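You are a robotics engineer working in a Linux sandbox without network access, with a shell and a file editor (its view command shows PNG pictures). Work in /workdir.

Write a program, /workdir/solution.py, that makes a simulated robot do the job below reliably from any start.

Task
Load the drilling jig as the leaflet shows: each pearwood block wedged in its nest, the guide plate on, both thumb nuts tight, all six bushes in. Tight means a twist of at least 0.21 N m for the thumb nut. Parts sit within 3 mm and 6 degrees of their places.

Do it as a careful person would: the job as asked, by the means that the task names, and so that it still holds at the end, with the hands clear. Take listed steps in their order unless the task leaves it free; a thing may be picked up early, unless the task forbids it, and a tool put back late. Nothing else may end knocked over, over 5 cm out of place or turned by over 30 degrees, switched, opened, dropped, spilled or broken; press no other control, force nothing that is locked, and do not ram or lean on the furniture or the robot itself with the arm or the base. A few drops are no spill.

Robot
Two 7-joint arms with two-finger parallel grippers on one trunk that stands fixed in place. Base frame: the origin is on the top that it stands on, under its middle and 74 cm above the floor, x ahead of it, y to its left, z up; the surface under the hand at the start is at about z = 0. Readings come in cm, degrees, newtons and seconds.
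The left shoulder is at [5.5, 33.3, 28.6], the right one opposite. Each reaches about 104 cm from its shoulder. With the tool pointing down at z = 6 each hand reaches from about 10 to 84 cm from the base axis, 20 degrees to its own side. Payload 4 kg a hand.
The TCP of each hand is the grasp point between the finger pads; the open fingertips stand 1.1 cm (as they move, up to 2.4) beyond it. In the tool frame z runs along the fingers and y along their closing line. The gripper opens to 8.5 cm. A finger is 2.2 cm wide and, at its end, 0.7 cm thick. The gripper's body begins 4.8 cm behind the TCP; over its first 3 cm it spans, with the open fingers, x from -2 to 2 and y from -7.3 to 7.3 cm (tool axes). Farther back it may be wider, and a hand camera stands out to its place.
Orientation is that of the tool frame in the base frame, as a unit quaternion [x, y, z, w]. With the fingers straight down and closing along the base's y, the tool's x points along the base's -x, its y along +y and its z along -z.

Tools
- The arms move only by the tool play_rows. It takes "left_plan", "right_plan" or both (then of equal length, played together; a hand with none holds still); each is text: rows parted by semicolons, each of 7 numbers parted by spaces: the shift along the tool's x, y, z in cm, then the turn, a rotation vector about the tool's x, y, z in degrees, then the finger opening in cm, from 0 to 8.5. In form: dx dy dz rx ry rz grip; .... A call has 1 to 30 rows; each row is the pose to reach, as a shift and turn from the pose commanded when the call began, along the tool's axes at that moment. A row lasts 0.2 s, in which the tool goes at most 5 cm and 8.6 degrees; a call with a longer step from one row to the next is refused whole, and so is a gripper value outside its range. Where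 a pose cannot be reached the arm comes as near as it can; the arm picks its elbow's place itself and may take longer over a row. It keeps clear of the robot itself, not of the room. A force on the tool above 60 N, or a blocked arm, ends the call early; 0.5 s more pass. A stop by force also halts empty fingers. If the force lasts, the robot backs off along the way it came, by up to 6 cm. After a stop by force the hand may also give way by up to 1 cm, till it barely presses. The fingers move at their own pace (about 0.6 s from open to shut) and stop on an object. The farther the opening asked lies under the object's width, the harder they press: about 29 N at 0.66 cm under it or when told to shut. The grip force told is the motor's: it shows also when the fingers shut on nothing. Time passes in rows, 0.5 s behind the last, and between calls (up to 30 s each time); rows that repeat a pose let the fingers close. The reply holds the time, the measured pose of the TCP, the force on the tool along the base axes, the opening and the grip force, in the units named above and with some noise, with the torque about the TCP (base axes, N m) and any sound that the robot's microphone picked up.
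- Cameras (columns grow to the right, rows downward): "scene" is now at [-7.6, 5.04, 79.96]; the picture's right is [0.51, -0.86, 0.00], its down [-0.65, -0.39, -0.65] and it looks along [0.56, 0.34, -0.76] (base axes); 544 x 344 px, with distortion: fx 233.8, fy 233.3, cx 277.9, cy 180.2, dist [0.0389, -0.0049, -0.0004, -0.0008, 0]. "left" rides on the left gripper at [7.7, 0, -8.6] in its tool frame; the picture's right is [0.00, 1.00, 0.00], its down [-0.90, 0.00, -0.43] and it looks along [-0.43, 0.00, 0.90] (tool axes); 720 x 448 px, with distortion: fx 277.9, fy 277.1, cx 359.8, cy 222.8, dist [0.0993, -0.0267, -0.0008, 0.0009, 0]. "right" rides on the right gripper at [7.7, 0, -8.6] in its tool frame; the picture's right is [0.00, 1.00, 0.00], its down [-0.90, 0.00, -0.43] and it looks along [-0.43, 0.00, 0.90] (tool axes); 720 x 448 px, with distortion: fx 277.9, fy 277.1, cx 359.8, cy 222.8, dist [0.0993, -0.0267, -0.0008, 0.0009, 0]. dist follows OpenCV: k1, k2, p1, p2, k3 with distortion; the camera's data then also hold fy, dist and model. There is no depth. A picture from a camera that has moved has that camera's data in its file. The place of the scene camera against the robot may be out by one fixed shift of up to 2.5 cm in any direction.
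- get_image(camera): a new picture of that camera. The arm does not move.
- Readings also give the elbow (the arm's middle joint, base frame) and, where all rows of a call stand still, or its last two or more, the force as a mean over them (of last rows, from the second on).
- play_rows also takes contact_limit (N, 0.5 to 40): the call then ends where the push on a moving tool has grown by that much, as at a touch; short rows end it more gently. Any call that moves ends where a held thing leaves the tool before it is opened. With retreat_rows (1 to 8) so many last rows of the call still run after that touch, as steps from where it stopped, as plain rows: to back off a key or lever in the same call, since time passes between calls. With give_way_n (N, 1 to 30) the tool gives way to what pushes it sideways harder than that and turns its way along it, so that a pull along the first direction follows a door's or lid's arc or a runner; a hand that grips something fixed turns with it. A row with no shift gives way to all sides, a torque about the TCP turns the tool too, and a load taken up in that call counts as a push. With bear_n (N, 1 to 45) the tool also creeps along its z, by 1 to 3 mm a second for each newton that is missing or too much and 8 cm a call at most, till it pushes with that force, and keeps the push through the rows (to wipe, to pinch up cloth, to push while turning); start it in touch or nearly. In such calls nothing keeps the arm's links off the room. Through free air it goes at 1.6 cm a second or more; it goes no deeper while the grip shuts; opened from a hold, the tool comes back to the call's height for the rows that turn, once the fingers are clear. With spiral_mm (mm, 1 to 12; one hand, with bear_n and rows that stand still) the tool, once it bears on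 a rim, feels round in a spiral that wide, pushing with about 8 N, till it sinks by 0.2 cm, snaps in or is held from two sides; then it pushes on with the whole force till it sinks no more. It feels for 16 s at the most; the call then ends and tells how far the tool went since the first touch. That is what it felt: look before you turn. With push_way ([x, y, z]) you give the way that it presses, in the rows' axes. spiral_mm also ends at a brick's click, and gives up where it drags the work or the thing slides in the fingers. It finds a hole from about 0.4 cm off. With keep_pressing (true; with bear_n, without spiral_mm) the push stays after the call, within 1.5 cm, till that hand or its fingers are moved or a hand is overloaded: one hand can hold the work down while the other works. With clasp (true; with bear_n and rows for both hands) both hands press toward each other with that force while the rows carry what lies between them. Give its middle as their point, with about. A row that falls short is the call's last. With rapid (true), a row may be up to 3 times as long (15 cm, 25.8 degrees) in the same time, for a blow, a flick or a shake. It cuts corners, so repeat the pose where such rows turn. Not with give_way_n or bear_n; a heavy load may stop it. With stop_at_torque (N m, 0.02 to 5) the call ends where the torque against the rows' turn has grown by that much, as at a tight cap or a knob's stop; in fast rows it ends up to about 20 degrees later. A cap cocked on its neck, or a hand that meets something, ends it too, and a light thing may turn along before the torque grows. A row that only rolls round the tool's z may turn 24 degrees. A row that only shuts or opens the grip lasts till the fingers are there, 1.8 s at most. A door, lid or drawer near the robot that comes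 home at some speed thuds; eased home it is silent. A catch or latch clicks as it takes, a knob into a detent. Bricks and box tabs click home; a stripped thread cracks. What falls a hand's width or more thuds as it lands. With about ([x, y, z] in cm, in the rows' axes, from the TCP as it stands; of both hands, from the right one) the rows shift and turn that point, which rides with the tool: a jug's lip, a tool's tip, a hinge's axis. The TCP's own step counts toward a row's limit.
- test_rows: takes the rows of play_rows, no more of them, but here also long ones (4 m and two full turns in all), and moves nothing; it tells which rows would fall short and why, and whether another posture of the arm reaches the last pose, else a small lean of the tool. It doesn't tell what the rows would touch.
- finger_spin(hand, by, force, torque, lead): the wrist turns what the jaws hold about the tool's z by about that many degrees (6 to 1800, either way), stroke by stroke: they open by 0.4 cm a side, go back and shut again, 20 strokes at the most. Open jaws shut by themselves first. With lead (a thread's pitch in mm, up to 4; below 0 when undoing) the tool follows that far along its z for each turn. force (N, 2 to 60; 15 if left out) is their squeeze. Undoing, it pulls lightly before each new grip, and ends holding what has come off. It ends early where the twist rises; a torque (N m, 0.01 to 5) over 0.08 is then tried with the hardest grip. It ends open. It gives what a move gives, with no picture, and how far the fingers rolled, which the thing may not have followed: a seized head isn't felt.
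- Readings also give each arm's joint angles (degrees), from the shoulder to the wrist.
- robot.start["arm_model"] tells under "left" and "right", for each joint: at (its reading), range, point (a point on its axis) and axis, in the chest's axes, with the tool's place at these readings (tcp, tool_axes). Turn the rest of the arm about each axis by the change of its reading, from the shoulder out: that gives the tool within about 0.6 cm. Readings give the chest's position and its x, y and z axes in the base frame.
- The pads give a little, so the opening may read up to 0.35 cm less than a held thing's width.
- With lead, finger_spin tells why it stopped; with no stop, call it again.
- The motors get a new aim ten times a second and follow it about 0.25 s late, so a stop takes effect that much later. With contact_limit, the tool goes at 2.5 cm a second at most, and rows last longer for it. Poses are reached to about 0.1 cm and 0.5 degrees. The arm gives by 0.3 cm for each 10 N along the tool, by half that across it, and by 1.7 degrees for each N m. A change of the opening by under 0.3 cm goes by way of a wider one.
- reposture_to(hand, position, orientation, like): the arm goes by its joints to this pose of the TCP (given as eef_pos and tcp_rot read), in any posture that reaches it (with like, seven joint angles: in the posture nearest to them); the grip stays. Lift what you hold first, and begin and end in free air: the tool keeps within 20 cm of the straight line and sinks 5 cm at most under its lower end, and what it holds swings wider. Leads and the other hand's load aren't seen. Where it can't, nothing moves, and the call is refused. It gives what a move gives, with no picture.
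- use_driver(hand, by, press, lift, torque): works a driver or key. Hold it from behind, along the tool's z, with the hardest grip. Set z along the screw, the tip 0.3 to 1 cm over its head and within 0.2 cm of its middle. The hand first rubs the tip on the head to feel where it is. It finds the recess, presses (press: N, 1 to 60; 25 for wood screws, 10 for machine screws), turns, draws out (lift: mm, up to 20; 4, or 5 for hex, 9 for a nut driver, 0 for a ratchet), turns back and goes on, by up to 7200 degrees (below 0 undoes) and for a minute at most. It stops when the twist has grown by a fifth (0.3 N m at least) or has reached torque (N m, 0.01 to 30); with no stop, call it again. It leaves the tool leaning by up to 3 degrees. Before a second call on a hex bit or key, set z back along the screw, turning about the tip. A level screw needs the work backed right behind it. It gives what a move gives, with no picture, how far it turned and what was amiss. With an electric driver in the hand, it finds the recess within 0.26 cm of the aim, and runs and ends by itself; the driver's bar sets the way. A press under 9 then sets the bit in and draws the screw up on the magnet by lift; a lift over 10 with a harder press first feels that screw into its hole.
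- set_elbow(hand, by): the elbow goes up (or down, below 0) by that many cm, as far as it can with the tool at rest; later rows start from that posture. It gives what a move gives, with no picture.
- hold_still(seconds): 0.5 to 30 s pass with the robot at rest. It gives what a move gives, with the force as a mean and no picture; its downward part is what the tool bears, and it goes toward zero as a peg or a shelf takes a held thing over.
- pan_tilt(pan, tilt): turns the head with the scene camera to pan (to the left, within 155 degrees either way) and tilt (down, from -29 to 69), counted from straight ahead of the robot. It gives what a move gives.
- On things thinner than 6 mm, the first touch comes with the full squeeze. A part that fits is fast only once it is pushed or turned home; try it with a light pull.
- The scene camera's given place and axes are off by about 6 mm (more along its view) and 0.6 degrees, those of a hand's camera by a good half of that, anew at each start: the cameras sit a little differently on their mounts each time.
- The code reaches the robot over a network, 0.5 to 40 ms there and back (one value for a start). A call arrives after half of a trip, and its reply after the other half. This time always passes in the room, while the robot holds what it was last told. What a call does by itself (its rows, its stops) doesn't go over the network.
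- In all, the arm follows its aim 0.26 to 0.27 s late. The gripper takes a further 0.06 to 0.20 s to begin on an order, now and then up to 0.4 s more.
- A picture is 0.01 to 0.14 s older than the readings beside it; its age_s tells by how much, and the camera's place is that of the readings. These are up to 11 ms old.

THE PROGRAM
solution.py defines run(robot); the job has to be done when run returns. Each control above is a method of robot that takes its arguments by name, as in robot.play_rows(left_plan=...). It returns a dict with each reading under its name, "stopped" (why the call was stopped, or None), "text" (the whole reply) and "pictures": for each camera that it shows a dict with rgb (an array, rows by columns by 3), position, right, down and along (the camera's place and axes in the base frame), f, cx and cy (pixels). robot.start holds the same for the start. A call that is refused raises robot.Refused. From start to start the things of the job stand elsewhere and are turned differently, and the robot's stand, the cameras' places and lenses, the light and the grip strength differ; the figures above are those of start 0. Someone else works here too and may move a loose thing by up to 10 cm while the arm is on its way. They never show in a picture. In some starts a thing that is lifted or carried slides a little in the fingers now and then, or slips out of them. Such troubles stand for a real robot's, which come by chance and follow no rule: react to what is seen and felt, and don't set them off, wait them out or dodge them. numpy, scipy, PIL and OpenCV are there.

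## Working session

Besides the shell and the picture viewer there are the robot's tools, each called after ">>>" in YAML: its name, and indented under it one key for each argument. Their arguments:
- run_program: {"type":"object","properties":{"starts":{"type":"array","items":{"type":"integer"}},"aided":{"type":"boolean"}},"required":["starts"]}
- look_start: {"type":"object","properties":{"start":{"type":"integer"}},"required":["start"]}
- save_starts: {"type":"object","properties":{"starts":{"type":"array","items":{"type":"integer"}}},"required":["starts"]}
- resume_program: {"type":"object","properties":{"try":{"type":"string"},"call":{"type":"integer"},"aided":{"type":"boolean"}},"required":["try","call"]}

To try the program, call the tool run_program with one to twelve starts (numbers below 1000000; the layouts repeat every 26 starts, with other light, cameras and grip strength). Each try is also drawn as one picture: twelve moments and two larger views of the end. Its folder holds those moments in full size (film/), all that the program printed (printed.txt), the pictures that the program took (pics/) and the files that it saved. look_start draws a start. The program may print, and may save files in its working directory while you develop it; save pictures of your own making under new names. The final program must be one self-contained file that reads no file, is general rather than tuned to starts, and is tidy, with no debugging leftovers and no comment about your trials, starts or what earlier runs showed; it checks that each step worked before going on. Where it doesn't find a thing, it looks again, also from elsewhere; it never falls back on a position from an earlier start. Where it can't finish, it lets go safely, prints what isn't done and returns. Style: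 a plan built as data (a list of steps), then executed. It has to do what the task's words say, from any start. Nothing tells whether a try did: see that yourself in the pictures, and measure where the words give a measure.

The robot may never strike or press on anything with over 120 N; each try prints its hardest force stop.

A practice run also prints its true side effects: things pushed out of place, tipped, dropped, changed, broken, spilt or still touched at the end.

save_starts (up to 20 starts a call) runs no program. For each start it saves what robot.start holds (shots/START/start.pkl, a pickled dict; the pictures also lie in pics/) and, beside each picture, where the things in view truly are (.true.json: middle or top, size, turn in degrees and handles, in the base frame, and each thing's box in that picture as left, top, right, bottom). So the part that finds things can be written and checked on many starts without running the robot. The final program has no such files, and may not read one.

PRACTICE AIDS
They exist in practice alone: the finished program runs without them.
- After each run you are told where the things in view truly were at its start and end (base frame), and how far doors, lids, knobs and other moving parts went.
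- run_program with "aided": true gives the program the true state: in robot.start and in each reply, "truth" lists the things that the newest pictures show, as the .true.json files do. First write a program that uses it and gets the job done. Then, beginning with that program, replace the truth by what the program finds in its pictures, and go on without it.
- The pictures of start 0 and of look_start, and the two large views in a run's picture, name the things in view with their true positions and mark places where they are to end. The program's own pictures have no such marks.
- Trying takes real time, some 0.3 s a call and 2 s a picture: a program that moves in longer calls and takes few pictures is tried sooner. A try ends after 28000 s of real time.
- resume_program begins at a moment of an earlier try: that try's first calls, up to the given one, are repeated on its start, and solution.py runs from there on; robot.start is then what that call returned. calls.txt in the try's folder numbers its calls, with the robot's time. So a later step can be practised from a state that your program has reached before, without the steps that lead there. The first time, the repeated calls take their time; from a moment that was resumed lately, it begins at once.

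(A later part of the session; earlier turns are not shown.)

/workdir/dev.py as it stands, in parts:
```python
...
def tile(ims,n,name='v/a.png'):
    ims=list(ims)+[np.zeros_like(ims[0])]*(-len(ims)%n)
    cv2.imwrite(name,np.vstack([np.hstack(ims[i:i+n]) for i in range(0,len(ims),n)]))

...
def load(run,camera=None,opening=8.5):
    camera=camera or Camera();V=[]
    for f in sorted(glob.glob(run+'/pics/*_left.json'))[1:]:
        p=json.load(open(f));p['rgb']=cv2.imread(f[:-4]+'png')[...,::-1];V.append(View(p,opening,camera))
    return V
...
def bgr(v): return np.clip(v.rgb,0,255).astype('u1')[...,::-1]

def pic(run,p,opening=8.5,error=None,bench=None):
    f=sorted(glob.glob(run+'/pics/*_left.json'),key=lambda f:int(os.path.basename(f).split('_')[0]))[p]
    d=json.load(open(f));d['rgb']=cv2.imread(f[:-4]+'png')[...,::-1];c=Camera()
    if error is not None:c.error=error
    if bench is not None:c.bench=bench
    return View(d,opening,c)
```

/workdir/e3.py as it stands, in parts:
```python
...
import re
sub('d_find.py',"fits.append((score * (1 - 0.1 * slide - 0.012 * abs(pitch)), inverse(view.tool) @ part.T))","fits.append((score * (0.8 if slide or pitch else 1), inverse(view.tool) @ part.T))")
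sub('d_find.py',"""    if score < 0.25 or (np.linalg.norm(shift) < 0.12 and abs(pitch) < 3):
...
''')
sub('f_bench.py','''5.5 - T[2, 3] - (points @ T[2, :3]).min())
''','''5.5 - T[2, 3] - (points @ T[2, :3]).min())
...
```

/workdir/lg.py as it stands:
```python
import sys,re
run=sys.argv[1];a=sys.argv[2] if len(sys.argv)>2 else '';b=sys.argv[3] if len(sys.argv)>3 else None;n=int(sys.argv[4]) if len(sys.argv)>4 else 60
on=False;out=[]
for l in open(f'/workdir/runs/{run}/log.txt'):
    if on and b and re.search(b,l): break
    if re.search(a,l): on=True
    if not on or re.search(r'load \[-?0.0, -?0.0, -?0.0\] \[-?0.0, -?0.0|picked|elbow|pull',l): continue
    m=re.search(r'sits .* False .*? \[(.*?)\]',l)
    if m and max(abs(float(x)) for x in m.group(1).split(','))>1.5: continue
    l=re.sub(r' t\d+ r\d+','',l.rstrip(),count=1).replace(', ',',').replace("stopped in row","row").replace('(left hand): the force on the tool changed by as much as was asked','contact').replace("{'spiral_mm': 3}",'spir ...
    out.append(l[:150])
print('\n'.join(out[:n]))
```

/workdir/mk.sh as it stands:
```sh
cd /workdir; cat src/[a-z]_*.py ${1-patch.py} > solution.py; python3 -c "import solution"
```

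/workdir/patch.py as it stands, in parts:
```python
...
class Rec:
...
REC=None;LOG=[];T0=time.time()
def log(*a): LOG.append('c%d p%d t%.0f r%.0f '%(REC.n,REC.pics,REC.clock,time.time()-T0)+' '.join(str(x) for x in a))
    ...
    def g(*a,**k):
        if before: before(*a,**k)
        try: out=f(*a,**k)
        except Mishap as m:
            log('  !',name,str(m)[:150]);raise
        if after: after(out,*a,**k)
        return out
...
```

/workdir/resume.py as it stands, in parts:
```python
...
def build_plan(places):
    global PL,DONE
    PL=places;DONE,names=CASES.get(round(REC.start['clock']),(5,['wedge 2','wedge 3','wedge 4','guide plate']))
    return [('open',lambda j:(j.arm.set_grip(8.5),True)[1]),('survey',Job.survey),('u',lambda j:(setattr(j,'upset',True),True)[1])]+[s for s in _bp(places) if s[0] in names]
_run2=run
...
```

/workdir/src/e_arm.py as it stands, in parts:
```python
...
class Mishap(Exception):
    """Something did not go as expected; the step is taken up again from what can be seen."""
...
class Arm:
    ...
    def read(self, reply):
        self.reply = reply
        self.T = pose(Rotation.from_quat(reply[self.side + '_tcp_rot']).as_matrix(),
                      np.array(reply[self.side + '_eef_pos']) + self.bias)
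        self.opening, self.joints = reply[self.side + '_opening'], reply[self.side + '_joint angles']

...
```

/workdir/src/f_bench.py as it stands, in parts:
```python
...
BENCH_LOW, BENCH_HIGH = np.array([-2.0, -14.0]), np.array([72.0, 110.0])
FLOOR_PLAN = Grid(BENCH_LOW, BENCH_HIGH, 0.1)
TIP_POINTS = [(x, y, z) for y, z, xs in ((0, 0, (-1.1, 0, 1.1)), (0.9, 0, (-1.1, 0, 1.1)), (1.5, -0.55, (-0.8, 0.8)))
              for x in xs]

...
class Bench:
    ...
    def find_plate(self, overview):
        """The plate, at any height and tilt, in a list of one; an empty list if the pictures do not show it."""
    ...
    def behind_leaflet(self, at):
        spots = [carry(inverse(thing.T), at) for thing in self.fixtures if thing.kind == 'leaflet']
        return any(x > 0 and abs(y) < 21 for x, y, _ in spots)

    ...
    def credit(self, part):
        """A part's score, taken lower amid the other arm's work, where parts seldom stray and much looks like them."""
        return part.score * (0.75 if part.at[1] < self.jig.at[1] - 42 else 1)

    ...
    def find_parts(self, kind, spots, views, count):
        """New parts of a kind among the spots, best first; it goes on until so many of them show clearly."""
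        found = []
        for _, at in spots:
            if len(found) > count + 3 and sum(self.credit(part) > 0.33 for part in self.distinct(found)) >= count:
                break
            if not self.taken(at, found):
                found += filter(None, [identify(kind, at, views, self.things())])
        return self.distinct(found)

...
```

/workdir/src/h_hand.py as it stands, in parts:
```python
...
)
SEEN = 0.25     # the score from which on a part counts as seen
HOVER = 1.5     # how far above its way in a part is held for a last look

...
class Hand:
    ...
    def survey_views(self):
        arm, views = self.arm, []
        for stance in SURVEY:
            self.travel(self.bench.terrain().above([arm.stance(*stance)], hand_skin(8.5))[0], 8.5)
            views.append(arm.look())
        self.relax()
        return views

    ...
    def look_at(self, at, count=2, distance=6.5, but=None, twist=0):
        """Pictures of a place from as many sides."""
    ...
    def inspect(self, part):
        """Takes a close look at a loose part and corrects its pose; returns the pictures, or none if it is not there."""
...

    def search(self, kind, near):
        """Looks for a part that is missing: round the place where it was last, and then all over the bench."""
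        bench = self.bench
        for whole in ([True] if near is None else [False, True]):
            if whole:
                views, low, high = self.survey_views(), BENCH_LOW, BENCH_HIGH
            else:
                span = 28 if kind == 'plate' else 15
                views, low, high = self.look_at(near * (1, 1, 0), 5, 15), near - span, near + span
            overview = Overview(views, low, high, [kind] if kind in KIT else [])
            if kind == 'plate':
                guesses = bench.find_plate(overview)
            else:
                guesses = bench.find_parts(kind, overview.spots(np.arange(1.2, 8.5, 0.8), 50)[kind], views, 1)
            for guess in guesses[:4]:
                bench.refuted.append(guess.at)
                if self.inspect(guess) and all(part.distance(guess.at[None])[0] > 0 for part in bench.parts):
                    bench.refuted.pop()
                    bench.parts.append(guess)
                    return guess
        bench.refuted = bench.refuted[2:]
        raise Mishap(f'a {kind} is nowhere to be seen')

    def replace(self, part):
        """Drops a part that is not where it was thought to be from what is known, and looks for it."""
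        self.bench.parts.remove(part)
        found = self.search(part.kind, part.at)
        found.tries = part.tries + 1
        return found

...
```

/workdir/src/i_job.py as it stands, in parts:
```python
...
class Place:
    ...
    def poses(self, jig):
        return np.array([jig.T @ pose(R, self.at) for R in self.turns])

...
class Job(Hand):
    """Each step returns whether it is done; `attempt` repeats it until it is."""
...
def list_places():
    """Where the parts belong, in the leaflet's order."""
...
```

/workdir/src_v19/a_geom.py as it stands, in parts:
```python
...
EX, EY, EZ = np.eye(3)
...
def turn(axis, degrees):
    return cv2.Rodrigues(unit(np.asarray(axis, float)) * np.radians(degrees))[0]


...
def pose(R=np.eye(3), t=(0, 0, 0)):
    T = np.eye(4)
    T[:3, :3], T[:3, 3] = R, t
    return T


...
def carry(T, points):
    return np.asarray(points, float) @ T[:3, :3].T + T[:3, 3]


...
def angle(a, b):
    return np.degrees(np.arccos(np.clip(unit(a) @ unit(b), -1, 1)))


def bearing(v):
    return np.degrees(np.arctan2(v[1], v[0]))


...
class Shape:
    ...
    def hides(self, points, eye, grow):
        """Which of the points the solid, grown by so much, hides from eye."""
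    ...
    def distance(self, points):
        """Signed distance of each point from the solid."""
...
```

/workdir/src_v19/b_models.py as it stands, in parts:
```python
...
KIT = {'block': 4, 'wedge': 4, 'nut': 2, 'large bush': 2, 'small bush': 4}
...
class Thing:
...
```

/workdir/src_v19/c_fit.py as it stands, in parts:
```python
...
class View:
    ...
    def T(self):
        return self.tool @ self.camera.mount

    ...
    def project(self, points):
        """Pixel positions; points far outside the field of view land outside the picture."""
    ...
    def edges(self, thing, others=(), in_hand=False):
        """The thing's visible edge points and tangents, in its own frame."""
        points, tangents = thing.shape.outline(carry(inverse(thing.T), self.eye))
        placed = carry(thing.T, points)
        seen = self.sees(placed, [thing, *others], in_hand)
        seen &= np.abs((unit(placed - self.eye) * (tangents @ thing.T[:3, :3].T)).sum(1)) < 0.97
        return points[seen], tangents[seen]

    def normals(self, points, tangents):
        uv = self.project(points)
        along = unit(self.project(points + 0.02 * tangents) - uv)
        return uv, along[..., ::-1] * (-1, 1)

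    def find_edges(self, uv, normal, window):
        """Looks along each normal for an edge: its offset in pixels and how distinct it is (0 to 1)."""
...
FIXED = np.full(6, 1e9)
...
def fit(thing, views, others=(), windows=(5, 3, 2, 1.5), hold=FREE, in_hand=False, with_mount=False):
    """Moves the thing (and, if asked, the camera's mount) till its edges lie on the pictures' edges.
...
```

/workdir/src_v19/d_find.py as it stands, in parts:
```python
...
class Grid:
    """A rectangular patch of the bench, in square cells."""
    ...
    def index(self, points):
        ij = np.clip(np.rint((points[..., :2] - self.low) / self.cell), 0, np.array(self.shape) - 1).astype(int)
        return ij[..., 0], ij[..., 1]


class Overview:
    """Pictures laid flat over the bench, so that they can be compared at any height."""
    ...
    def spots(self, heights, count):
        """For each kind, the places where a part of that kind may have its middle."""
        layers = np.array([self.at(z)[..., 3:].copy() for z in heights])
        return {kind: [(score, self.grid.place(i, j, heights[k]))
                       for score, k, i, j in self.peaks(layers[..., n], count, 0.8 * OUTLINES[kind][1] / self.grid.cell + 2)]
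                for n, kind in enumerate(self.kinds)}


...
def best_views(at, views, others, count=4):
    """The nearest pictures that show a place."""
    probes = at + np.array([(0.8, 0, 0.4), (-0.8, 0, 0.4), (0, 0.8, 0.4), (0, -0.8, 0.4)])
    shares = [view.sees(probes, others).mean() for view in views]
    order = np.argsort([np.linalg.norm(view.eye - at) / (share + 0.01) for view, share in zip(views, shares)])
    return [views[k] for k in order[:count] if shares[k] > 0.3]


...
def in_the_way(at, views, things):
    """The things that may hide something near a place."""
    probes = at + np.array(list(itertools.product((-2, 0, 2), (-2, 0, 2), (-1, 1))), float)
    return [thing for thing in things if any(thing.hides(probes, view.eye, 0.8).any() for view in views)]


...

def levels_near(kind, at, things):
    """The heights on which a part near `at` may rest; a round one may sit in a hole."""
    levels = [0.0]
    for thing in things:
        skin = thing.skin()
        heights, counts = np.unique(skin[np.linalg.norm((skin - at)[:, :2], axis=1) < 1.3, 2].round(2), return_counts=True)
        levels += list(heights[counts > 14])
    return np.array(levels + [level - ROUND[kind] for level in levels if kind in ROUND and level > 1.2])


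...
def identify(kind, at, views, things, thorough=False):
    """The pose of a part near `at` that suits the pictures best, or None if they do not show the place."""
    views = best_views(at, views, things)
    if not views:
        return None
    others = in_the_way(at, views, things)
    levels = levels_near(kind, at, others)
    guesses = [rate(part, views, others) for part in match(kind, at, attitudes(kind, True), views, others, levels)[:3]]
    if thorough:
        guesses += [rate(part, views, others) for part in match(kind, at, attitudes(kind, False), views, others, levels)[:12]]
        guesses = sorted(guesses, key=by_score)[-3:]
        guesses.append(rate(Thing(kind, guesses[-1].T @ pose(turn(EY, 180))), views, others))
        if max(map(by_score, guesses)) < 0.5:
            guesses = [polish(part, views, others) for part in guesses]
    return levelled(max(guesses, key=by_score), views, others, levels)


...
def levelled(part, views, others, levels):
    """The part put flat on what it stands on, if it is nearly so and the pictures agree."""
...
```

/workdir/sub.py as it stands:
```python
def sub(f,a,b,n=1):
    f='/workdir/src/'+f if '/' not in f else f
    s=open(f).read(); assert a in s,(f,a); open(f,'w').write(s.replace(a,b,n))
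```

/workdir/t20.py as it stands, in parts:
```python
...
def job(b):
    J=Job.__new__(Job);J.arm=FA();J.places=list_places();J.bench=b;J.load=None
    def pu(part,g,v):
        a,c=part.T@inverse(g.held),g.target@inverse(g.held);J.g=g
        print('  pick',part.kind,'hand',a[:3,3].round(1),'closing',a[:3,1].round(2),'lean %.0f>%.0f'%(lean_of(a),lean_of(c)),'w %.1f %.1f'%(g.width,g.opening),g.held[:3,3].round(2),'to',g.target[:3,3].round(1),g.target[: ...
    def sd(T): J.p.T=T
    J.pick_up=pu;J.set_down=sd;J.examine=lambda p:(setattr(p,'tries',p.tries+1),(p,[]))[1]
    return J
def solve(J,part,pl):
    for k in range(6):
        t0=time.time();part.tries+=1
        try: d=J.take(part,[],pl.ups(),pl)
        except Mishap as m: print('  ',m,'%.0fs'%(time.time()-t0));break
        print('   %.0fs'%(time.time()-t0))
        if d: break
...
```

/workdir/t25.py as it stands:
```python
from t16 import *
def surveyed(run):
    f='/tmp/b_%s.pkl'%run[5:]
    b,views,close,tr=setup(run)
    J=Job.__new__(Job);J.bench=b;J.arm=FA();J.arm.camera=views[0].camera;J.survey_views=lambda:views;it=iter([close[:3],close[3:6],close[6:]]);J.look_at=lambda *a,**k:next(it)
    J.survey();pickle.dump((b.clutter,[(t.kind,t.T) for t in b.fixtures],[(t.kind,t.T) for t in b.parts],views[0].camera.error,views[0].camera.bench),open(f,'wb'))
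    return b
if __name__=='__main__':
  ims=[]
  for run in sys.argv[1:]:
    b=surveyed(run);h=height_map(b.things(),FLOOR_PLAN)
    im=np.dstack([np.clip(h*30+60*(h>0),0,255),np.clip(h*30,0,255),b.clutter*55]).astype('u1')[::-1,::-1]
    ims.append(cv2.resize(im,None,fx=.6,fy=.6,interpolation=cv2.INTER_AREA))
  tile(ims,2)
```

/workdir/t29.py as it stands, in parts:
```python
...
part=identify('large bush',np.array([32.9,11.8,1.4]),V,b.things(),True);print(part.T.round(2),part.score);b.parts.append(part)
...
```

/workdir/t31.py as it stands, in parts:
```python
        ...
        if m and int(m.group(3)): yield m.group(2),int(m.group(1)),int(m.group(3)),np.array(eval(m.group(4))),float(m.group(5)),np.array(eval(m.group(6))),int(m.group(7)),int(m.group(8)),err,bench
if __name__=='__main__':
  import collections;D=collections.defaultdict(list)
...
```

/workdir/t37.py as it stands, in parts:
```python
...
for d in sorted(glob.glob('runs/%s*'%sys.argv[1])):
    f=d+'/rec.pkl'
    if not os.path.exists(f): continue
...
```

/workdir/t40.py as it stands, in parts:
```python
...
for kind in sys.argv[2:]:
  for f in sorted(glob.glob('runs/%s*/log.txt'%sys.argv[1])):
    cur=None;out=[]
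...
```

```bash
cd /workdir; python3 lg.py 029_start145 'mount' 'plate' 8; python3 lg.py 029_start145 '== small bush 2' 'xxxx' 90
```

```text
c76 p31 mount [-0.19,-0.0,0.68] [-0.2,0.42,-0.04] jig [33.65,50.99,-0.0] 0.03
c76 p31   jig [33.6,51.0,-0.0] t0 0.69
c76 p31   nut board [29.4,25.9,0.0] t0 0.7
c76 p31   slot board [26.4,90.2,0.0] t0 0.46
c76 p31   leaflet [52.5,59.9,0.0] t0 0.41
c76 p31   stand [22.0,51.0,1.8] t0 0.0
c768 p144 == small bush 2
c776 p146 inspect small bush 2 [40.06,45.29,1.1] 0.44
c778 p146 grip small bush lean 0>0 w 1.6 2.8 held [0.0,0.0,2.69] to [33.6,52.9,7.0]
c793 p147   ! go the small bush is not between the fingers as it should be
c793 p147   ! install the small bush is not between the fingers as it should be
c795 p147 search small bush [35.95165852 50.51807396 10.88987548]
c825 p157 inspect small bush 0 [30.19,45.37,3.79] 0.26
c840 p162 inspect small bush 0 [30.39,56.66,6.15] 0.24
c859 p167 inspect small bush 5 [29.81,50.28,4.89] 0.29
c859 p167 found [29.81,50.28,4.89]
c860 p167 == small bush 2
c875 p172 inspect small bush 0 [29.81,50.28,4.89] 0.29
c875 p172 search small bush [29.81179982 50.28361726  4.89460079]
c910 p182 inspect small bush 5 [36.3,43.28,2.86] 0.25
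c910 p182 found [36.3,43.28,2.86]
c929 p187 inspect small bush 0 [36.3,43.28,2.86] 0.25
c929 p187   ! install the small bush cannot be made out
c930 p187 == small bush 2
c949 p192 inspect small bush 5 [35.28,44.11,2.3] 0.3
c949 p192   ! install there is no room for the fingers round the small bush
c950 p192 == small bush 2
c970 p197 inspect small bush 0 [35.28,44.11,2.3] 0.3
c970 p197 search small bush [35.28437861 44.10679773  2.30000147]
c1005 p207 inspect small bush 0 [36.25,41.08,2.48] 0.29
c1025 p212 inspect small bush 0 [36.07,35.96,1.6] 0.29
c1040 p217 inspect small bush 5 [29.78,52.29,4.77] 0.28
c1040 p217 found [29.78,52.29,4.77]
c1044 p218   unreachable [29.8,52.3,11.3] [39.0,31.0,11.0,0.0,0.0,-103.0] left hand would fall short: row 21,22,23 (row 21: joint 6,7 at its end (1 is
c1045 p218   unreachable [29.8,52.3,11.3] [39.0,31.0,11.0,0.0,0.0,-123.0] left hand would fall short: row 19,20,21 (row 19: joint 6,7 at its end (1 is
c1057 p222 inspect small bush 5 [30.06,51.98,5.18] 0.28
c1057 p222   ! install there is no room for the fingers round the small bush
c1058 p222 == small bush 2
c1073 p227 inspect small bush 5 [30.11,51.56,5.22] 0.3
c1073 p227   ! install there is no room for the fingers round the small bush
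c1073 p227 == small bush 2
c1088 p232 inspect small bush 5 [29.83,51.81,4.44] 0.3
c1088 p232   ! install there is no room for the fingers round the small bush
c1088 p232 == small bush 2
c1103 p237 inspect small bush 0 [29.83,51.81,4.44] 0.3
c1103 p237 search small bush [29.82511058 51.8108014   4.44221531]
c1136 p247 inspect small bush 5 [28.62,56.27,4.44] 0.29
c1136 p247 found [28.62,56.27,4.44]
c1155 p252 inspect small bush 0 [28.62,56.27,4.44] 0.29
c1155 p252   ! install the small bush cannot be made out
c1155 p252 == small bush 2
c1171 p257 inspect small bush 5 [28.83,56.03,3.87] 0.27
c1173 p257 grip small bush lean 59>30 w 1.6 2.8 held [1.2,0.0,2.7] to [20.5,72.0,1.1]
c1186 p258   ! grasp the small bush is not between the fingers as it should be
c1186 p258   ! pick_up the small bush is not between the fingers as it should be
c1186 p258   ! install the small bush is not between the fingers as it should be
```

```bash
cd /workdir && python3 - <<'E'
from dev import *
r='runs/029_start145'
ims=[]
for p,at in ((165,(29.81,50.28,4.89)),(190,(35.28,44.11,2.3)),(225,(30.11,51.56,5.22)),(255,(28.83,56.03,3.87))):
    v=pic(r,p);im=bgr(v).copy();cv2.circle(im,tuple(v.project(np.array(at)).astype(int).tolist()),28,(0,0,255),1)
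    cv2.circle(im,tuple(v.project(np.array((51.9,51,.8))).astype(int).tolist()),20,(0,255,0),1);ims.append(im)
tile(ims,2)
E
```

```text
(no output)
```

View /workdir/v/a.png

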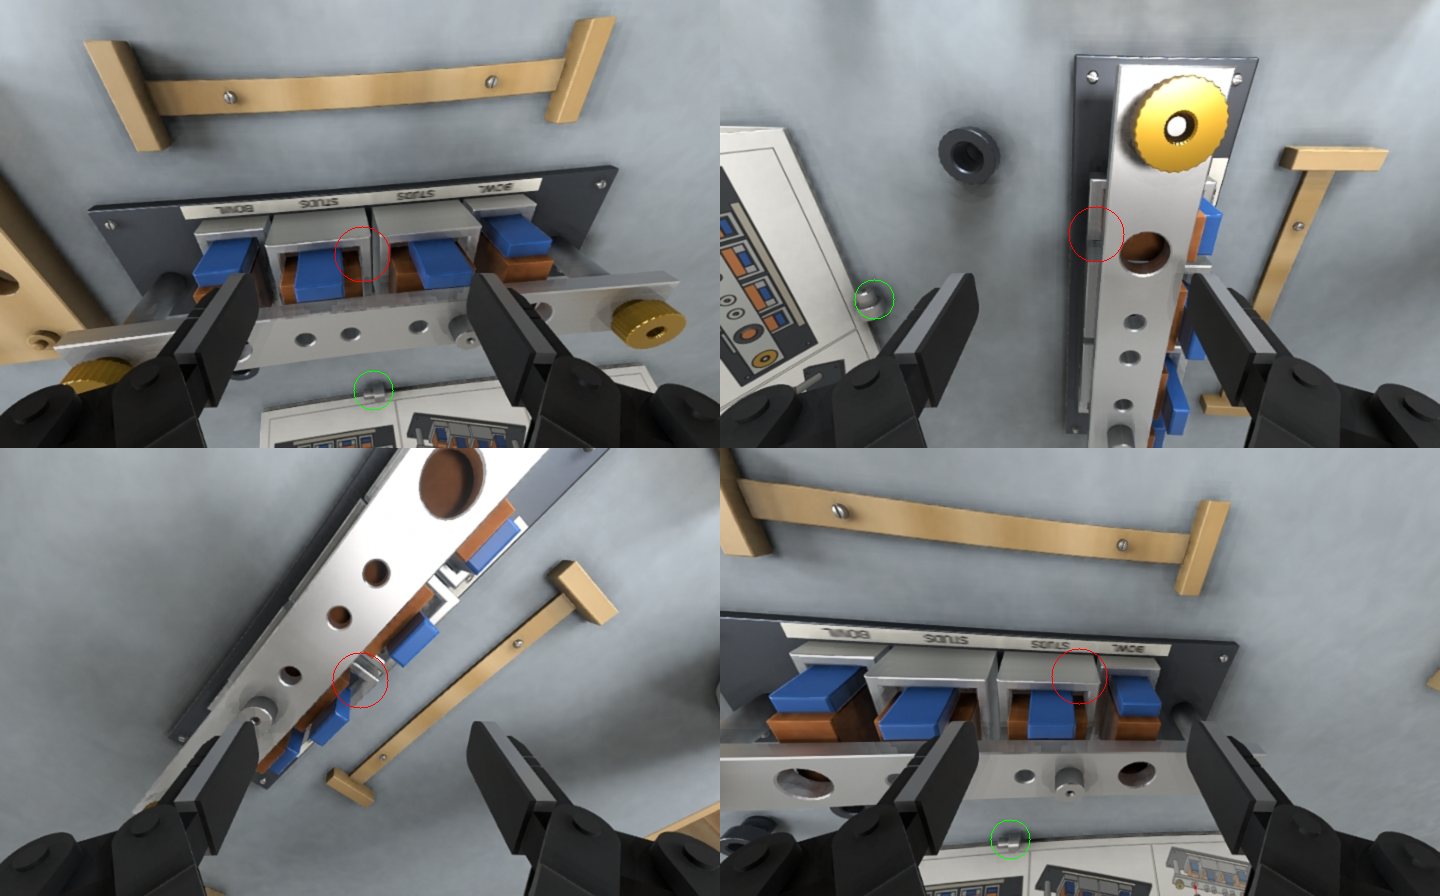

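```bash
cd /workdir && cat > t41.py <<'E'
from dev import *
import re
PL={p.name:p for p in list_places()}
def cases(run,kinds):
    L,H,S=pickle.load(open(run+'/rec.pkl','rb'));err,bench=H[0][4],H[0][5];things={};jig=None;last=0
    for l in open(run+'/log.txt'):
        p=int(l.split()[1][1:])
        m=re.search(r'mount .* jig (\[.*?\]) (\S+)',l)
        if m: jig=Thing('jig',pose(turn(EZ,float(m[2])),eval(m[1])));things['jig']=jig
        m=re.search(r'  (leaflet|stand) (\[.*?\])',l)
        if m: things[m[1]+m[2]]=Thing(m[1],pose(t=eval(m[2])))
        m=re.search(r'sits (.*?) (True|False)',l)
        if m:
            things.pop(m[1],None)
            if m[2]=='True': things[m[1]]=Thing(PL[m[1]].kind,PL[m[1]].poses(jig)[0])
        m=re.search(r'inspect (.*?) (\d) (\[.*?\]) (\S+)',l)
        if m and m[1] in kinds:
            n=int(m[2]) or 5
            yield m[1],n,np.array(eval(m[3])),float(m[4]),p,lambda:[pic(run,k,8.5,err,bench) for k in range(p-n+1,p+1)],list(things.values())
def transparency(part,views,others,margin=-0.15):
    shown=[]
    for view,thing in itertools.product(views,others):
        points,tangents=view.edges(thing,[o for o in others if o is not thing])
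        placed=carry(thing.T,points);hidden=part.hides(placed,view.eye,margin)
        if hidden.any():
            offset,weight=view.find_edges(*view.normals(placed[hidden],tangents[hidden]@thing.T[:3,:3].T),2)
            shown+=list(weight*np.exp(-0.5*(offset/1.5)**2))
    return sum(shown)/(len(shown)+4),len(shown)
if __name__=='__main__':
  for run in sys.argv[2:]:
    for kind,n,at,sc,p,get,things in cases(run,sys.argv[1].split(',')):
        if things[0].distance(at[None])[0]>4: continue
        V=get();g=identify(kind,at,V,things,True)
        if g is None: continue
        B=best_views(at,V,things);O=in_the_way(at,B,things)
        per=[round(fit(Thing(kind,g.T),[v],O,(1.5,),FIXED),2) for v in B]
        print(run[5:],p,kind,at,'%.2f>%.2f'%(sc,g.score),'t%.0f'%angle(g.T[:3,2],EZ),'tr %.2f n%d'%transparency(g,B,O),per,flush=True)
E
export OMP_NUM_THREADS=1; (python3 t41.py 'small bush' runs/029_start145 > /tmp/a.txt 2>&1 &); timeout 500 python3 t41.py 'small bush,large bush' runs/029_start146 runs/029_start140 runs/029_start149 runs/028_start131 runs/028_start138 runs/026_start104 runs/026_start121 runs/024_start17 runs/025_start17 runs/029_start148; cat /tmp/a.txt
```

```text
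029_start146 179 small bush [41.13 53.22  1.19] 0.52>0.54 t1 tr 0.00 n0 [0.65, 0.69]
029_start146 185 small bush [27.99 43.93  2.02] 0.57>0.57 t1 tr 0.24 n3 [0.59, 0.85]
029_start146 225 large bush [40.89 42.6   1.2 ] 0.45>0.45 t4 tr 0.00 n0 [0.66, 0.5]
029_start146 227 large bush [40.9  42.6   1.24] 0.45>0.45 t4 tr 0.00 n0 [0.66, 0.5]
029_start140 33 large bush [30.16 32.48  1.9 ] 0.43>0.43 t0 tr 0.08 n4 [0.6, 0.58]
029_start140 120 small bush [40.37 29.12  1.1 ] 0.46>0.14 t59 tr 0.00 n0 [0.29, 0.17, 0.02, 0.04]
029_start140 165 small bush [26.74 46.17  1.1 ] 0.49>0.49 t0 tr 0.00 n1 [0.71, 0.52]
029_start149 36 small bush [32.07 33.57  1.9 ] 0.45>0.18 t110 tr 0.30 n4 [0.1, 0.11, 0.42, 0.36]
029_start149 43 small bush [35.   34.14  1.98] 0.47>0.46 t4 tr 0.11 n3 [0.54, 0.66]
029_start149 45 small bush [35.03 34.08  1.9 ] 0.43>0.47 t4 tr 0.13 n3 [0.52, 0.71]
028_start131 141 small bush [27.83 40.54  1.9 ] 0.45>0.45 t0 tr 0.05 n7 [0.67, 0.42]
028_start131 173 small bush [24.48 28.67  0.79] 0.36>0.36 t90 tr 0.00 n0 [0.41, 0.4, 0.42, 0.38]
028_start138 33 small bush [31.89 32.51  1.9 ] 0.41>0.39 t0 tr 0.00 n0 [0.5, 0.58]
026_start104 37 small bush [24.78 51.28  1.1 ] 0.44>0.44 t180 tr 0.00 n0 [0.51, 0.56]
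026_start104 48 small bush [26.7  67.75  0.8 ] 0.31>0.36 t90 tr 0.00 n0 [0.28, 0.43, 0.46, 0.42]
026_start104 57 small bush [26.71 67.73  0.8 ] 0.35>0.39 t85 tr 0.00 n0 [0.37, 0.47, 0.49, 0.41]
026_start104 63 small bush [26.95 67.82  0.8 ] 0.29>0.28 t90 tr 0.00 n0 [0.25, 0.52, 0.34, 0.22]
026_start121 137 small bush [28.05 28.64  1.18] 0.52>0.50 t5 tr 0.21 n3 [0.5, 0.73]
026_start121 149 large bush [36.97 34.33  1.9 ] 0.41>0.41 t0 tr 0.11 n18 [0.67, 0.58]
024_start17 60 large bush [36.49 60.37  1.5 ] 0.18>0.23 t109 tr 0.61 n25 [0.44, 0.51, 0.04, 0.1]
024_start17 70 large bush [35.1  62.02  2.17] 0.28>0.27 t104 tr 0.48 n22 [0.13, 0.46, 0.12, 0.53]
024_start17 75 large bush [30.2  61.77  1.49] 0.19>0.15 t75 tr 0.52 n17 [0.03, 0.48, 0.31, 0.25]
024_start17 80 large bush [34.54 63.13  7.21] 0.17>0.11 t93 tr 0.49 n15 [0.11, 0.15, 0.27, 0.53]
024_start17 107 large bush [33.67 62.23  8.02] 0.31>0.20 t72 tr 0.48 n26 [0.23, 0.1, 0.27, 0.5]
024_start17 117 large bush [36.05 61.21  1.1 ] 0.16>0.24 t107 tr 0.25 n11 [0.22, 0.2, 0.37, 0.4]
029_start148 119 small bush [40.85 48.26  1.1 ] 0.48>0.48 t0 tr 0.00 n0 [0.61, 0.6]
029_start145 140 small bush [26.29 46.96  1.1 ] 0.55>0.54 t0 tr 0.00 n0 [0.64, 0.76]
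029_start145 146 small bush [40.06 45.29  1.1 ] 0.44>0.44 t0 tr 0.00 n0 [0.6, 0.53]
029_start145 157 small bush [30.19 45.37  3.79] 0.26>0.22 t74 tr 0.70 n98 [0.4, 0.27, 0.2, 0.37]
029_start145 162 small bush [30.39 56.66  6.15] 0.24>0.22 t90 tr 0.72 n85 [0.36, 0.3, 0.37, 0.29]
029_start145 167 small bush [29.81 50.28  4.89] 0.29>0.27 t70 tr 0.66 n48 [0.35, 0.29, 0.28, 0.32]
029_start145 172 small bush [29.81 50.28  4.89] 0.29>0.29 t68 tr 0.52 n66 [0.19, 0.63, 0.36, 0.57]
029_start145 182 small bush [36.3  43.28  2.86] 0.25>0.28 t97 tr 0.61 n21 [0.39, 0.46, 0.44, 0.36]
029_start145 187 small bush [36.3  43.28  2.86] 0.25>0.29 t90 tr 0.59 n19 [0.23, 0.54, 0.56, 0.54]
029_start145 192 small bush [35.28 44.11  2.3 ] 0.30>0.32 t98 tr 0.58 n22 [0.32, 0.52, 0.49, 0.89]
029_start145 197 small bush [35.28 44.11  2.3 ] 0.30>0.32 t104 tr 0.66 n39 [0.58, 0.32, 0.23, 0.31]
029_start145 207 small bush [36.25 41.08  2.48] 0.29>0.29 t87 tr 0.67 n24 [0.29, 0.51, 0.4, 0.36]
029_start145 212 small bush [36.07 35.96  1.6 ] 0.29>0.23 t101 tr 0.29 n5 [0.44, 0.45, 0.12, 0.17]
029_start145 217 small bush [29.78 52.29  4.77] 0.28>0.31 t60 tr 0.72 n46 [0.21, 0.68, 0.2, 0.5]
029_start145 222 small bush [30.06 51.98  5.18] 0.28>0.31 t75 tr 0.63 n53 [0.36, 0.67, 0.42, 0.25]
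029_start145 227 small bush [30.11 51.56  5.22] 0.30>0.30 t104 tr 0.57 n44 [0.46, 0.23, 0.35, 0.49]
029_start145 232 small bush [29.83 51.81  4.44] 0.30>0.24 t90 tr 0.61 n46 [0.5, 0.46, 0.25, 0.49]
029_start145 237 small bush [29.83 51.81  4.44] 0.30>0.22 t90 tr 0.50 n72 [0.33, 0.44, 0.18, 0.22]
```

```bash
cd /workdir && cp -r src src_v20 && cat > e1.py <<'E'
from sub import sub
sub('d_find.py','''def levels_near(''','''def transparency(part, views, others):
    """How well the pictures show those edges of other things that the part ought to hide."""
    shown = []
    for view, thing in itertools.product(views, others):
        points, tangents = view.edges(thing, [other for other in others if other is not thing])
        points, tangents = carry(thing.T, points), tangents @ thing.T[:3, :3].T
        hidden = part.hides(points, view.eye, -0.15)
        if hidden.any():
            offset, weight = view.find_edges(*view.normals(points[hidden], tangents[hidden]), 2)
            shown += list(weight * np.exp(-0.5 * (offset / 1.5) ** 2))
    return sum(shown) / (len(shown) + 8)


def levels_near(''')
sub('d_find.py','''    return levelled(max(guesses, key=by_score), views, others, levels)
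''','''    best = levelled(max(guesses, key=by_score), views, others, levels)
    if 'bush' in kind:
        best.score *= np.interp(transparency(best, views, others), (0.2, 0.7), (1, 0.2))
    return best
''')
s=open('src/h_hand.py').read()
a=s.index('    def search(self, kind, near):');b=s.index('    def replace(self, part):')
s=s[:a]+'''    def guesses(self, kind, near):
        """Where a missing part may be: first round the place where it was last, and then all over the bench."""
        for whole in ([True] if near is None else [False, True]):
            if whole:
                views, low, high = self.survey_views(), BENCH_LOW, BENCH_HIGH
            else:
                span = 28 if kind == 'plate' else 20
                views, low, high = self.look_at(near * (1, 1, 0), 5, 15), near - span, near + span
            overview = Overview(views, low, high, [kind] if kind in KIT else [])
            if kind == 'plate':
                yield from self.bench.find_plate(overview)
            else:
                yield from self.bench.find_parts(kind, overview.spots(np.arange(1.2, 8.5, 0.8), 60)[kind], views, 1)[:4]

    def search(self, kind, near):
        """Finds a missing part. One that shows only faintly is taken only if there is none better on the bench."""
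        bench, found = self.bench, []
        for guess in self.guesses(kind, near):
            bench.refuted.append(guess.at)
            if self.inspect(guess) and all(part.distance(guess.at[None])[0] > 0 for part in bench.parts):
                found.append(guess)
                if bench.credit(guess) > CLEAR:
                    break
        if not found:
            bench.refuted = bench.refuted[2:]
            raise Mishap(f'a {kind} is nowhere to be seen')
        best = max(found, key=bench.credit)
        bench.refuted = [at for at in bench.refuted if np.linalg.norm(at - best.at) > 2]
        bench.parts.append(best)
        return best

'''+s[b:]
s=s.replace("SEEN = 0.25     # the score from which on a part counts as seen\nHOVER = 1.5     #","HOVER = 1.5    #")
open('src/h_hand.py','w').write(s)
sub('f_bench.py','''FLOOR_PLAN = Grid(BENCH_LOW, BENCH_HIGH, 0.1)
''','''FLOOR_PLAN = Grid(BENCH_LOW, BENCH_HIGH, 0.1)
SEEN, CLEAR = 0.25, 0.33    # the scores from which on a part counts as seen, and as seen clearly
''')
sub('f_bench.py','self.credit(part) > 0.33','self.credit(part) > CLEAR')
sub('f_bench.py','return any(x > 0 and abs(y) < 21','return any(x > 1 and abs(y) < 21')
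E
PYTHONPATH=. python3 e1.py; sh mk.sh; sed -n 40,60p runs/029_start145/calls.txt | head -3; grep -n -E '^ *79[3-6]\b' runs/029_start145/calls.txt | cut -c1-150; cat t29.py; cat t20.py
```

```text
40 59.0 s get_image
41 60.6 s play_rows
42 60.7 s get_image
793:793 1426.9 s play_rows
794:794 1427.6 s play_rows
795:795 1428.6 s play_rows
796:796 1429.0 s test_rows
from t20 import *
cl,fx,pa,err,bench=pickle.load(open('/tmp/b_023_start7.pkl','rb'))
b=Bench(np.array([5.5,33.3,0.]));b.fixtures=[Thing(k,T) for k,T in fx];b.jig=b.fixtures[1];b.clutter=cl
J=job(b)
for pl in J.places[:-1]:
    t=Thing(pl.kind,pl.poses(b.jig)[0]);t.place=pl;b.parts.append(t)
V=[pic('runs/023_start7',p,8.5,err,bench) for p in range(212,217)]
part=identify('large bush',np.array([32.9,11.8,1.4]),V,b.things(),True);print(part.T.round(2),part.score);b.parts.append(part)
f=b.trim_clutter;b.trim_clutter=lambda p:(print('trim'),f(p))[1]
solve(J,part,J.places[-1])
print([s[:2,3] for s in b.free_spots(part)])
from t18 import *
class FA(Arm):
    def __init__(s): s.foot=np.array([6,33,0.]);s.shoulder=s.foot+28.6*EZ;s.shunned=[];s.T=s.stance(60,40,20,0,0);s.opening=8.5
    def reaches(s,p): return True
def job(b):
    J=Job.__new__(Job);J.arm=FA();J.places=list_places();J.bench=b;J.load=None
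    def pu(part,g,v):
        a,c=part.T@inverse(g.held),g.target@inverse(g.held);J.g=g
        print('  pick',part.kind,'hand',a[:3,3].round(1),'closing',a[:3,1].round(2),'lean %.0f>%.0f'%(lean_of(a),lean_of(c)),'w %.1f %.1f'%(g.width,g.opening),g.held[:3,3].round(2),'to',g.target[:3,3].round(1),g.target[:3,2].round(1));J.p=part
    def sd(T): J.p.T=T
    J.pick_up=pu;J.set_down=sd;J.examine=lambda p:(setattr(p,'tries',p.tries+1),(p,[]))[1]
    return J
def solve(J,part,pl):
    for k in range(6):
        t0=time.time();part.tries+=1
        try: d=J.take(part,[],pl.ups(),pl)
        except Mishap as m: print('  ',m,'%.0fs'%(time.time()-t0));break
        print('   %.0fs'%(time.time()-t0))
        if d: break
if __name__=='__main__':
  for run,p,near in (('017_start5',94,(33,46,5)),('017_start4',160,(30,46,5))):
    b,V,tr=case(run,p);near=np.array(near,float);part=b.find_plate(Overview(V,near-28,near+28,[]))[0];b.parts.append(part);J=job(b);print(run);solve(J,part,J.places[8])
  b,V,tr=case('017_start11',106);J=job(b)
  for pl in J.places[8:-1]:
    t=Thing(pl.kind,pl.poses(b.jig)[0]);t.place=pl;b.parts.append(t)
  for kind,at in (('large bush',(40,64.7,1.5)),('small bush',(44,51,.8)),('small bush',(38.2,55,.8))):
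   for yaw in (0,30,90,150,200):
    part=Thing(kind,pose(turn(EZ,yaw)@turn(EX,90),at));b.parts.append(part);print(kind,at,yaw);solve(J,part,J.places[-1 if 'large' in kind else 11]);b.parts.remove(part)
```

```bash
cd /workdir && cat > t42.py <<'E'
from t25 import *
from t20 import job,solve
import os
run='runs/029_start145'
if not os.path.exists('/tmp/b_029_start145.pkl'): surveyed(run)
cl,fx,pa,err,bench=pickle.load(open('/tmp/b_029_start145.pkl','rb'))
b=Bench(np.array([5.5,33.3,0.]));b.fixtures=[Thing(k,T) for k,T in fx];b.jig=b.fixtures[1];b.clutter=cl
print([(t.kind,t.at.round(2),round(bearing(t.T[:2,0]),1)) for t in b.fixtures])
J=job(b)
for pl in J.places[:12]:
    t=Thing(pl.kind,pl.poses(b.jig)[0]);t.place=pl;b.parts.append(t)
b.parts+=[Thing('large bush',pose(t=(42.9,39.6,1.1))),Thing('large bush',pose(t=(47.4,30.5,1.1))),Thing('small bush',pose(t=(14.4,17.8,1.1)))]
if __name__=='__main__':
    V=[pic(run,p,8.5,err,bench) for p in range(148,153)];near=np.array([35.95,50.5,10.9]);t=time.time()
    ov=Overview(V,near-20,near+20,['small bush'])
    G=b.find_parts('small bush',ov.spots(np.arange(1.2,8.5,.8),60)['small bush'],V,1)
    print([(g.at.round(1),round(g.score,2),g.T[:3,2].round(2)) for g in G],time.time()-t)
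    V=[pic(run,p,8.5,err,bench) for p in range(148,258)]
    part=identify('small bush',np.array([51.9,51,.8]),V,b.things(),True);print(part.T.round(2),part.score)
    b.parts.append(part);solve(J,part,J.places[12])
E
python3 t42.py
```

```text
[('foot', array([ 6., 33.,  0.]), np.float64(0.0)), ('jig', array([33.64, 50.99, -0.  ]), np.float64(0.0)), ('nut board', array([29.39, 25.93,  0.  ]), np.float64(-0.0)), ('slot board', array([26.42, 90.15,  0.  ]), np.float64(-0.0)), ('leaflet', array([52.45, 59.92,  0.  ]), np.float64(1.4)), ('stand', array([22.01, 50.96,  1.78]), np.float64(-0.0))]
[(array([51.9, 51. ,  0.8]), np.float64(0.37), array([-0.08,  1.  ,  0.  ])), (array([33.3, 48. ,  8. ]), np.float64(0.12), array([-0.12,  0.98, -0.14]))] 1.156691074371338
[[ 3.600e-01  9.300e-01  1.000e-02  5.178e+01]
 [ 5.000e-02 -3.000e-02  1.000e+00  5.105e+01]
 [ 9.300e-01 -3.600e-01 -5.000e-02  8.400e-01]
 [ 0.000e+00  0.000e+00  0.000e+00  1.000e+00]] 0.4126315712928772
  pick small bush hand [51.4 51.4  3. ] closing [ 0.27  0.96 -0.1 ] lean 6>3 w 2.5 3.7 [-0.5  -0.04  2.22] to [45.  49.   0.8] [ 0.4 -0.9  0. ]
   1s
  pick small bush hand [45.6 47.5  2.7] closing [-0.93 -0.37  0.  ] lean 40>50 w 1.6 2.8 [0.   0.   2.46] to [45.  58.   1.1] [0. 0. 1.]
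   1s
  pick small bush hand [45.  58.   3.8] closing [ 0.5  -0.87  0.  ] lean 0>0 w 1.6 2.8 [0.   0.   2.69] to [33.6 52.9  7. ] [-0.  0.  1.]
   1s
```

```bash
cd /workdir && python3 - <<'E'
s=open('resume.py').read()
s=s.replace("CASES={","LOST={1429:('small bush',(51.9,51,.8),(35.95,50.5,10.9))}\ndef lose(j):\n    c=LOST.pop(round(REC.start['clock']),None)\n    if c:\n        j.bench.parts=[p for p in j.bench.parts if np.linalg.norm(p.at-c[1])>2];p=j.search(c[0],np.array(c[2]));p.tries=1\n    return True\nCASES={1429:(12,['small bush 2','small bush 3','small bush 4','large bush 1','large bush 2','last check','withdrawing the hand']),")
s=s.replace("('survey',Job.survey),","('survey',Job.survey),('lose',lose),")
open('resume.py','w').write(s)
E
sh mk.sh "patch.py resume.py"
```

```text
(no output)
```

>>> resume_program:
  try: "029_start145"
  call: 795

```text
start 145: the program ran to its end; ended at 2168 s after 516 calls; force stops 0; side effects: none; picture: runs/030_start145/film.png
truly, at the start (base frame, cm): pearwood block middle [35.6, 84.1, 2.3], turned 29.0 degrees; locking wedge middle [5.6, 63.7, 2.0], turned 101.0 degrees; pearwood block middle [41.8, 58.8, 1.3], turned 101.0 degrees; locking wedge middle [11.2, 83.4, 2.0], turned -116.0 degrees; pearwood block middle [14.0, 98.6, 1.3], turned 78.0 degrees; locking wedge middle [32.3, 63.2, 2.8], turned -31.0 degrees; pearwood block middle [22.3, 74.0, 2.3], turned -39.0 degrees; locking wedge middle [30.1, 67.1, 2.8], turned 121.0 degrees; guide plate middle [22.1, 51.0, 1.7], turned -90.0 degrees; small drill bush middle [14.4, 17.8, 1.1], turned -123.0 degrees; small drill bush middle [26.4, 47.0, 1.1], turned 45.0 degrees; small drill bush middle [24.9, 18.5, 0.8], turned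 -1.0 degrees; small drill bush middle [40.2, 45.3, 1.1], turned 70.0 degrees; large drill bush middle [31.1, 38.5, 1.9], turned 153.0 degrees; large drill bush middle [42.9, 39.6, 1.1], turned -76.0 degrees; thumb nut middle [36.7, 28.5, 3.0], turned -90.0 degrees
truly, at the end (base frame, cm): pearwood block middle [33.0, 42.5, 3.5], turned -90.0 degrees; locking wedge middle [30.3, 47.8, 5.1], turned 90.0 degrees; pearwood block middle [33.1, 54.2, 4.4], turned 90.0 degrees; locking wedge middle [30.3, 42.5, 3.2], turned 91.0 degrees; pearwood block middle [33.0, 47.8, 4.4], turned 90.0 degrees; locking wedge middle [30.3, 59.6, 3.2], turned -90.0 degrees; pearwood block middle [33.1, 59.5, 3.5], turned -20.0 degrees; locking wedge middle [30.3, 54.3, 5.1], turned 90.0 degrees; guide plate middle [33.7, 51.1, 6.5], turned -90.0 degrees; small drill bush middle [33.7, 49.1, 7.0], turned -64.0 degrees; small drill bush middle [33.8, 46.6, 7.0], turned -162.0 degrees; small drill bush middle [33.8, 53.0, 7.0], turned -130.0 degrees; large drill bush middle [33.8, 59.5, 7.0], turned -44.0 degrees; large drill bush middle [33.8, 42.5, 7.0], turned -62.0 degrees; thumb nut middle [33.8, 65.0, 7.7], turned -48.0 degrees; thumb nut middle [33.8, 37.0, 7.7], turned -75.0 degrees
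The jig is loaded.
calls 515 pics 105 clock 2168 real 2045
```

```bash
cd /workdir; sh mk.sh; python3 lg.py 030_start145 'search' 'xxxx' 60
```

```text
c79 p31 search small bush [35.95 50.5  10.9 ]
c98 p37   unreachable [51.9,51.0,14.1] [21.0,49.0,14.0,0.0,0.0,-70.0] left hand would fall short: row 23,24 (row 23: joint 6,7 at its end (1 is at the
c116 p41 inspect small bush 5 [51.76,51.02,0.79] 0.41
c116 p41 found [51.76,51.02,0.79]
c117 p41 == small bush 2
c140 p46 inspect small bush 5 [51.77,51.02,0.8] 0.39
c142 p46 grip small bush lean 25>25 w 2.2 3.4 held [-0.0,0.0,2.29] to [44.0,72.5,0.8]
c161 p48 let go [-0.01,0.03,-0.0]
c165 p48 == small bush 2
c181 p53 inspect small bush 5 [44.14,72.7,0.9] 0.37
c183 p53 grip small bush lean 39>50 w 1.6 2.8 held [0.0,0.0,2.46] to [44.0,72.5,1.1]
c199 p55 let go [-0.06,-0.1,0.08]
c204 p55 == small bush 2
c212 p57 inspect small bush 2 [44.07,72.38,1.1] 0.43
c214 p57 grip small bush lean 0>0 w 1.6 2.8 held [0.0,0.0,2.69] to [33.7,52.9,7.0]
c232 p59 sink [0.01,0.02,0.87]
c233 p59   press 6 spiral [33.65,53.03,9.67] [-0.2,-0.3,0.6] ): it sank and bears again,or is held from two sides; the comm []
c235 p59 let go [0.01,0.07,-0.08]
c244 p61 sits small bush 2 True 0.69 90 [0.05,0.05,0.01] t2
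c244 p61 == small bush 3
c264 p66 inspect small bush 5 [14.23,17.77,1.25] 0.47
c266 p66   unreachable [33.8,49.1,9.9] [30.0,38.0,10.0,0.0,10.0,-0.0] left hand would fall short: row 21,22,23,24 (row 21: joint 6,7 at its end (1 is 
c268 p66   unreachable [33.8,49.2,9.9] [32.0,37.0,10.0,-2.0,10.0,13.0] left hand would fall short: row 20,21,22,23,24 (row 20: joint 6,7 at its end (1
c270 p66   unreachable [33.9,49.1,9.9] [28.0,37.0,10.0,2.0,10.0,-13.0] left hand would fall short: row 23,24 (row 23: joint 6,7 at its end (1 is at th
c272 p66   unreachable [33.8,49.2,9.9] [34.0,37.0,10.0,-4.0,9.0,26.0] left hand would fall short: row 18,19,20,21,22,23,24 (row 18: joint 6,7 at its e
c274 p66 grip small bush lean 13>10 w 1.6 2.8 held [0.3,0.0,2.83] to [33.7,49.0,7.0]
c289 p68 sink [-0.06,0.03,1.01]
c290 p68   press 6 spiral [33.71,49.1,10.0] [-1.5,0.3,1.3] ): it sank and bears again,or is held from two sides; the comm []
c292 p68 let go [-0.04,0.04,0.05]
c301 p70 sits small bush 3 True 0.74 90 [0.02,0.03,0.05] t2
c301 p70 == small bush 4
c308 p72 inspect small bush 2 [24.73,18.46,0.89] 0.47
c310 p72   unreachable [45.0,49.1,2.9] [30.0,43.0,3.0,-10.0,1.0,83.0] left hand would fall short: row 21,22,23,24 (row 21: joint 6,7 at its end (1 is 
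c312 p72 grip small bush lean 6>10 w 1.6 2.8 held [0.3,0.0,2.11] to [45.0,49.0,0.8]
c330 p74 let go [0.04,-0.09,0.19]
c334 p74 == small bush 4
c350 p79 inspect small bush 5 [44.97,48.99,0.79] 0.37
c352 p79 grip small bush lean 30>60 w 1.6 2.8 held [-0.3,0.0,2.46] to [45.0,58.0,1.1]
c368 p81 let go [0.02,-0.11,-0.03]
c374 p81 == small bush 4
c381 p83 inspect small bush 2 [45.02,57.89,1.1] 0.43
c383 p83 grip small bush lean 0>0 w 1.6 2.8 held [0.0,0.0,2.69] to [33.7,46.5,7.0]
c399 p85 sink [0.03,-0.12,0.95]
c400 p85   press 6 spiral [33.64,46.53,9.63] [-0.2,-0.2,0.3] ): it sank and bears again,or is held from two sides; the comm []
c402 p85 let go [-0.02,-0.03,-0.06]
c411 p87 sits small bush 4 True 0.78 90 [0.01,0.04,0.04] t2
c411 p87 == large bush 1
c418 p89 inspect large bush 2 [47.33,30.44,1.21] 0.47
c420 p89 grip large bush lean 1>0 w 3.0 4.2 held [0.0,0.0,2.61] to [33.7,59.5,7.1]
c439 p91 sink [-0.04,0.07,1.01]
c440 p91   press 6 spiral [33.67,59.45,9.74] [-1.2,0.4,0.7] ): it sank and bears again,or is held from two sides; the comm []
c442 p91 let go [-0.04,-0.0,0.04]
c451 p93 sits large bush 1 True 0.78 166 [0.01,0.02,-0.04] t1
c451 p93 == large bush 2
c460 p95 inspect large bush 2 [42.78,39.63,1.19] 0.49
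c462 p95 grip large bush lean 1>0 w 3.0 4.2 held [-0.0,-0.0,2.61] to [33.7,42.5,7.0]
c482 p97 sink [0.03,-0.01,1.08]
c483 p97   press 6 spiral [33.66,42.52,9.68] [-1.0,0.0,1.6] ): it sank and bears again,or is held from two sides; the comm []
c485 p97 let go [0.03,0.08,0.07]
c494 p99 sits large bush 2 True 0.69 167 [0.01,0.05,-0.01] t2
```

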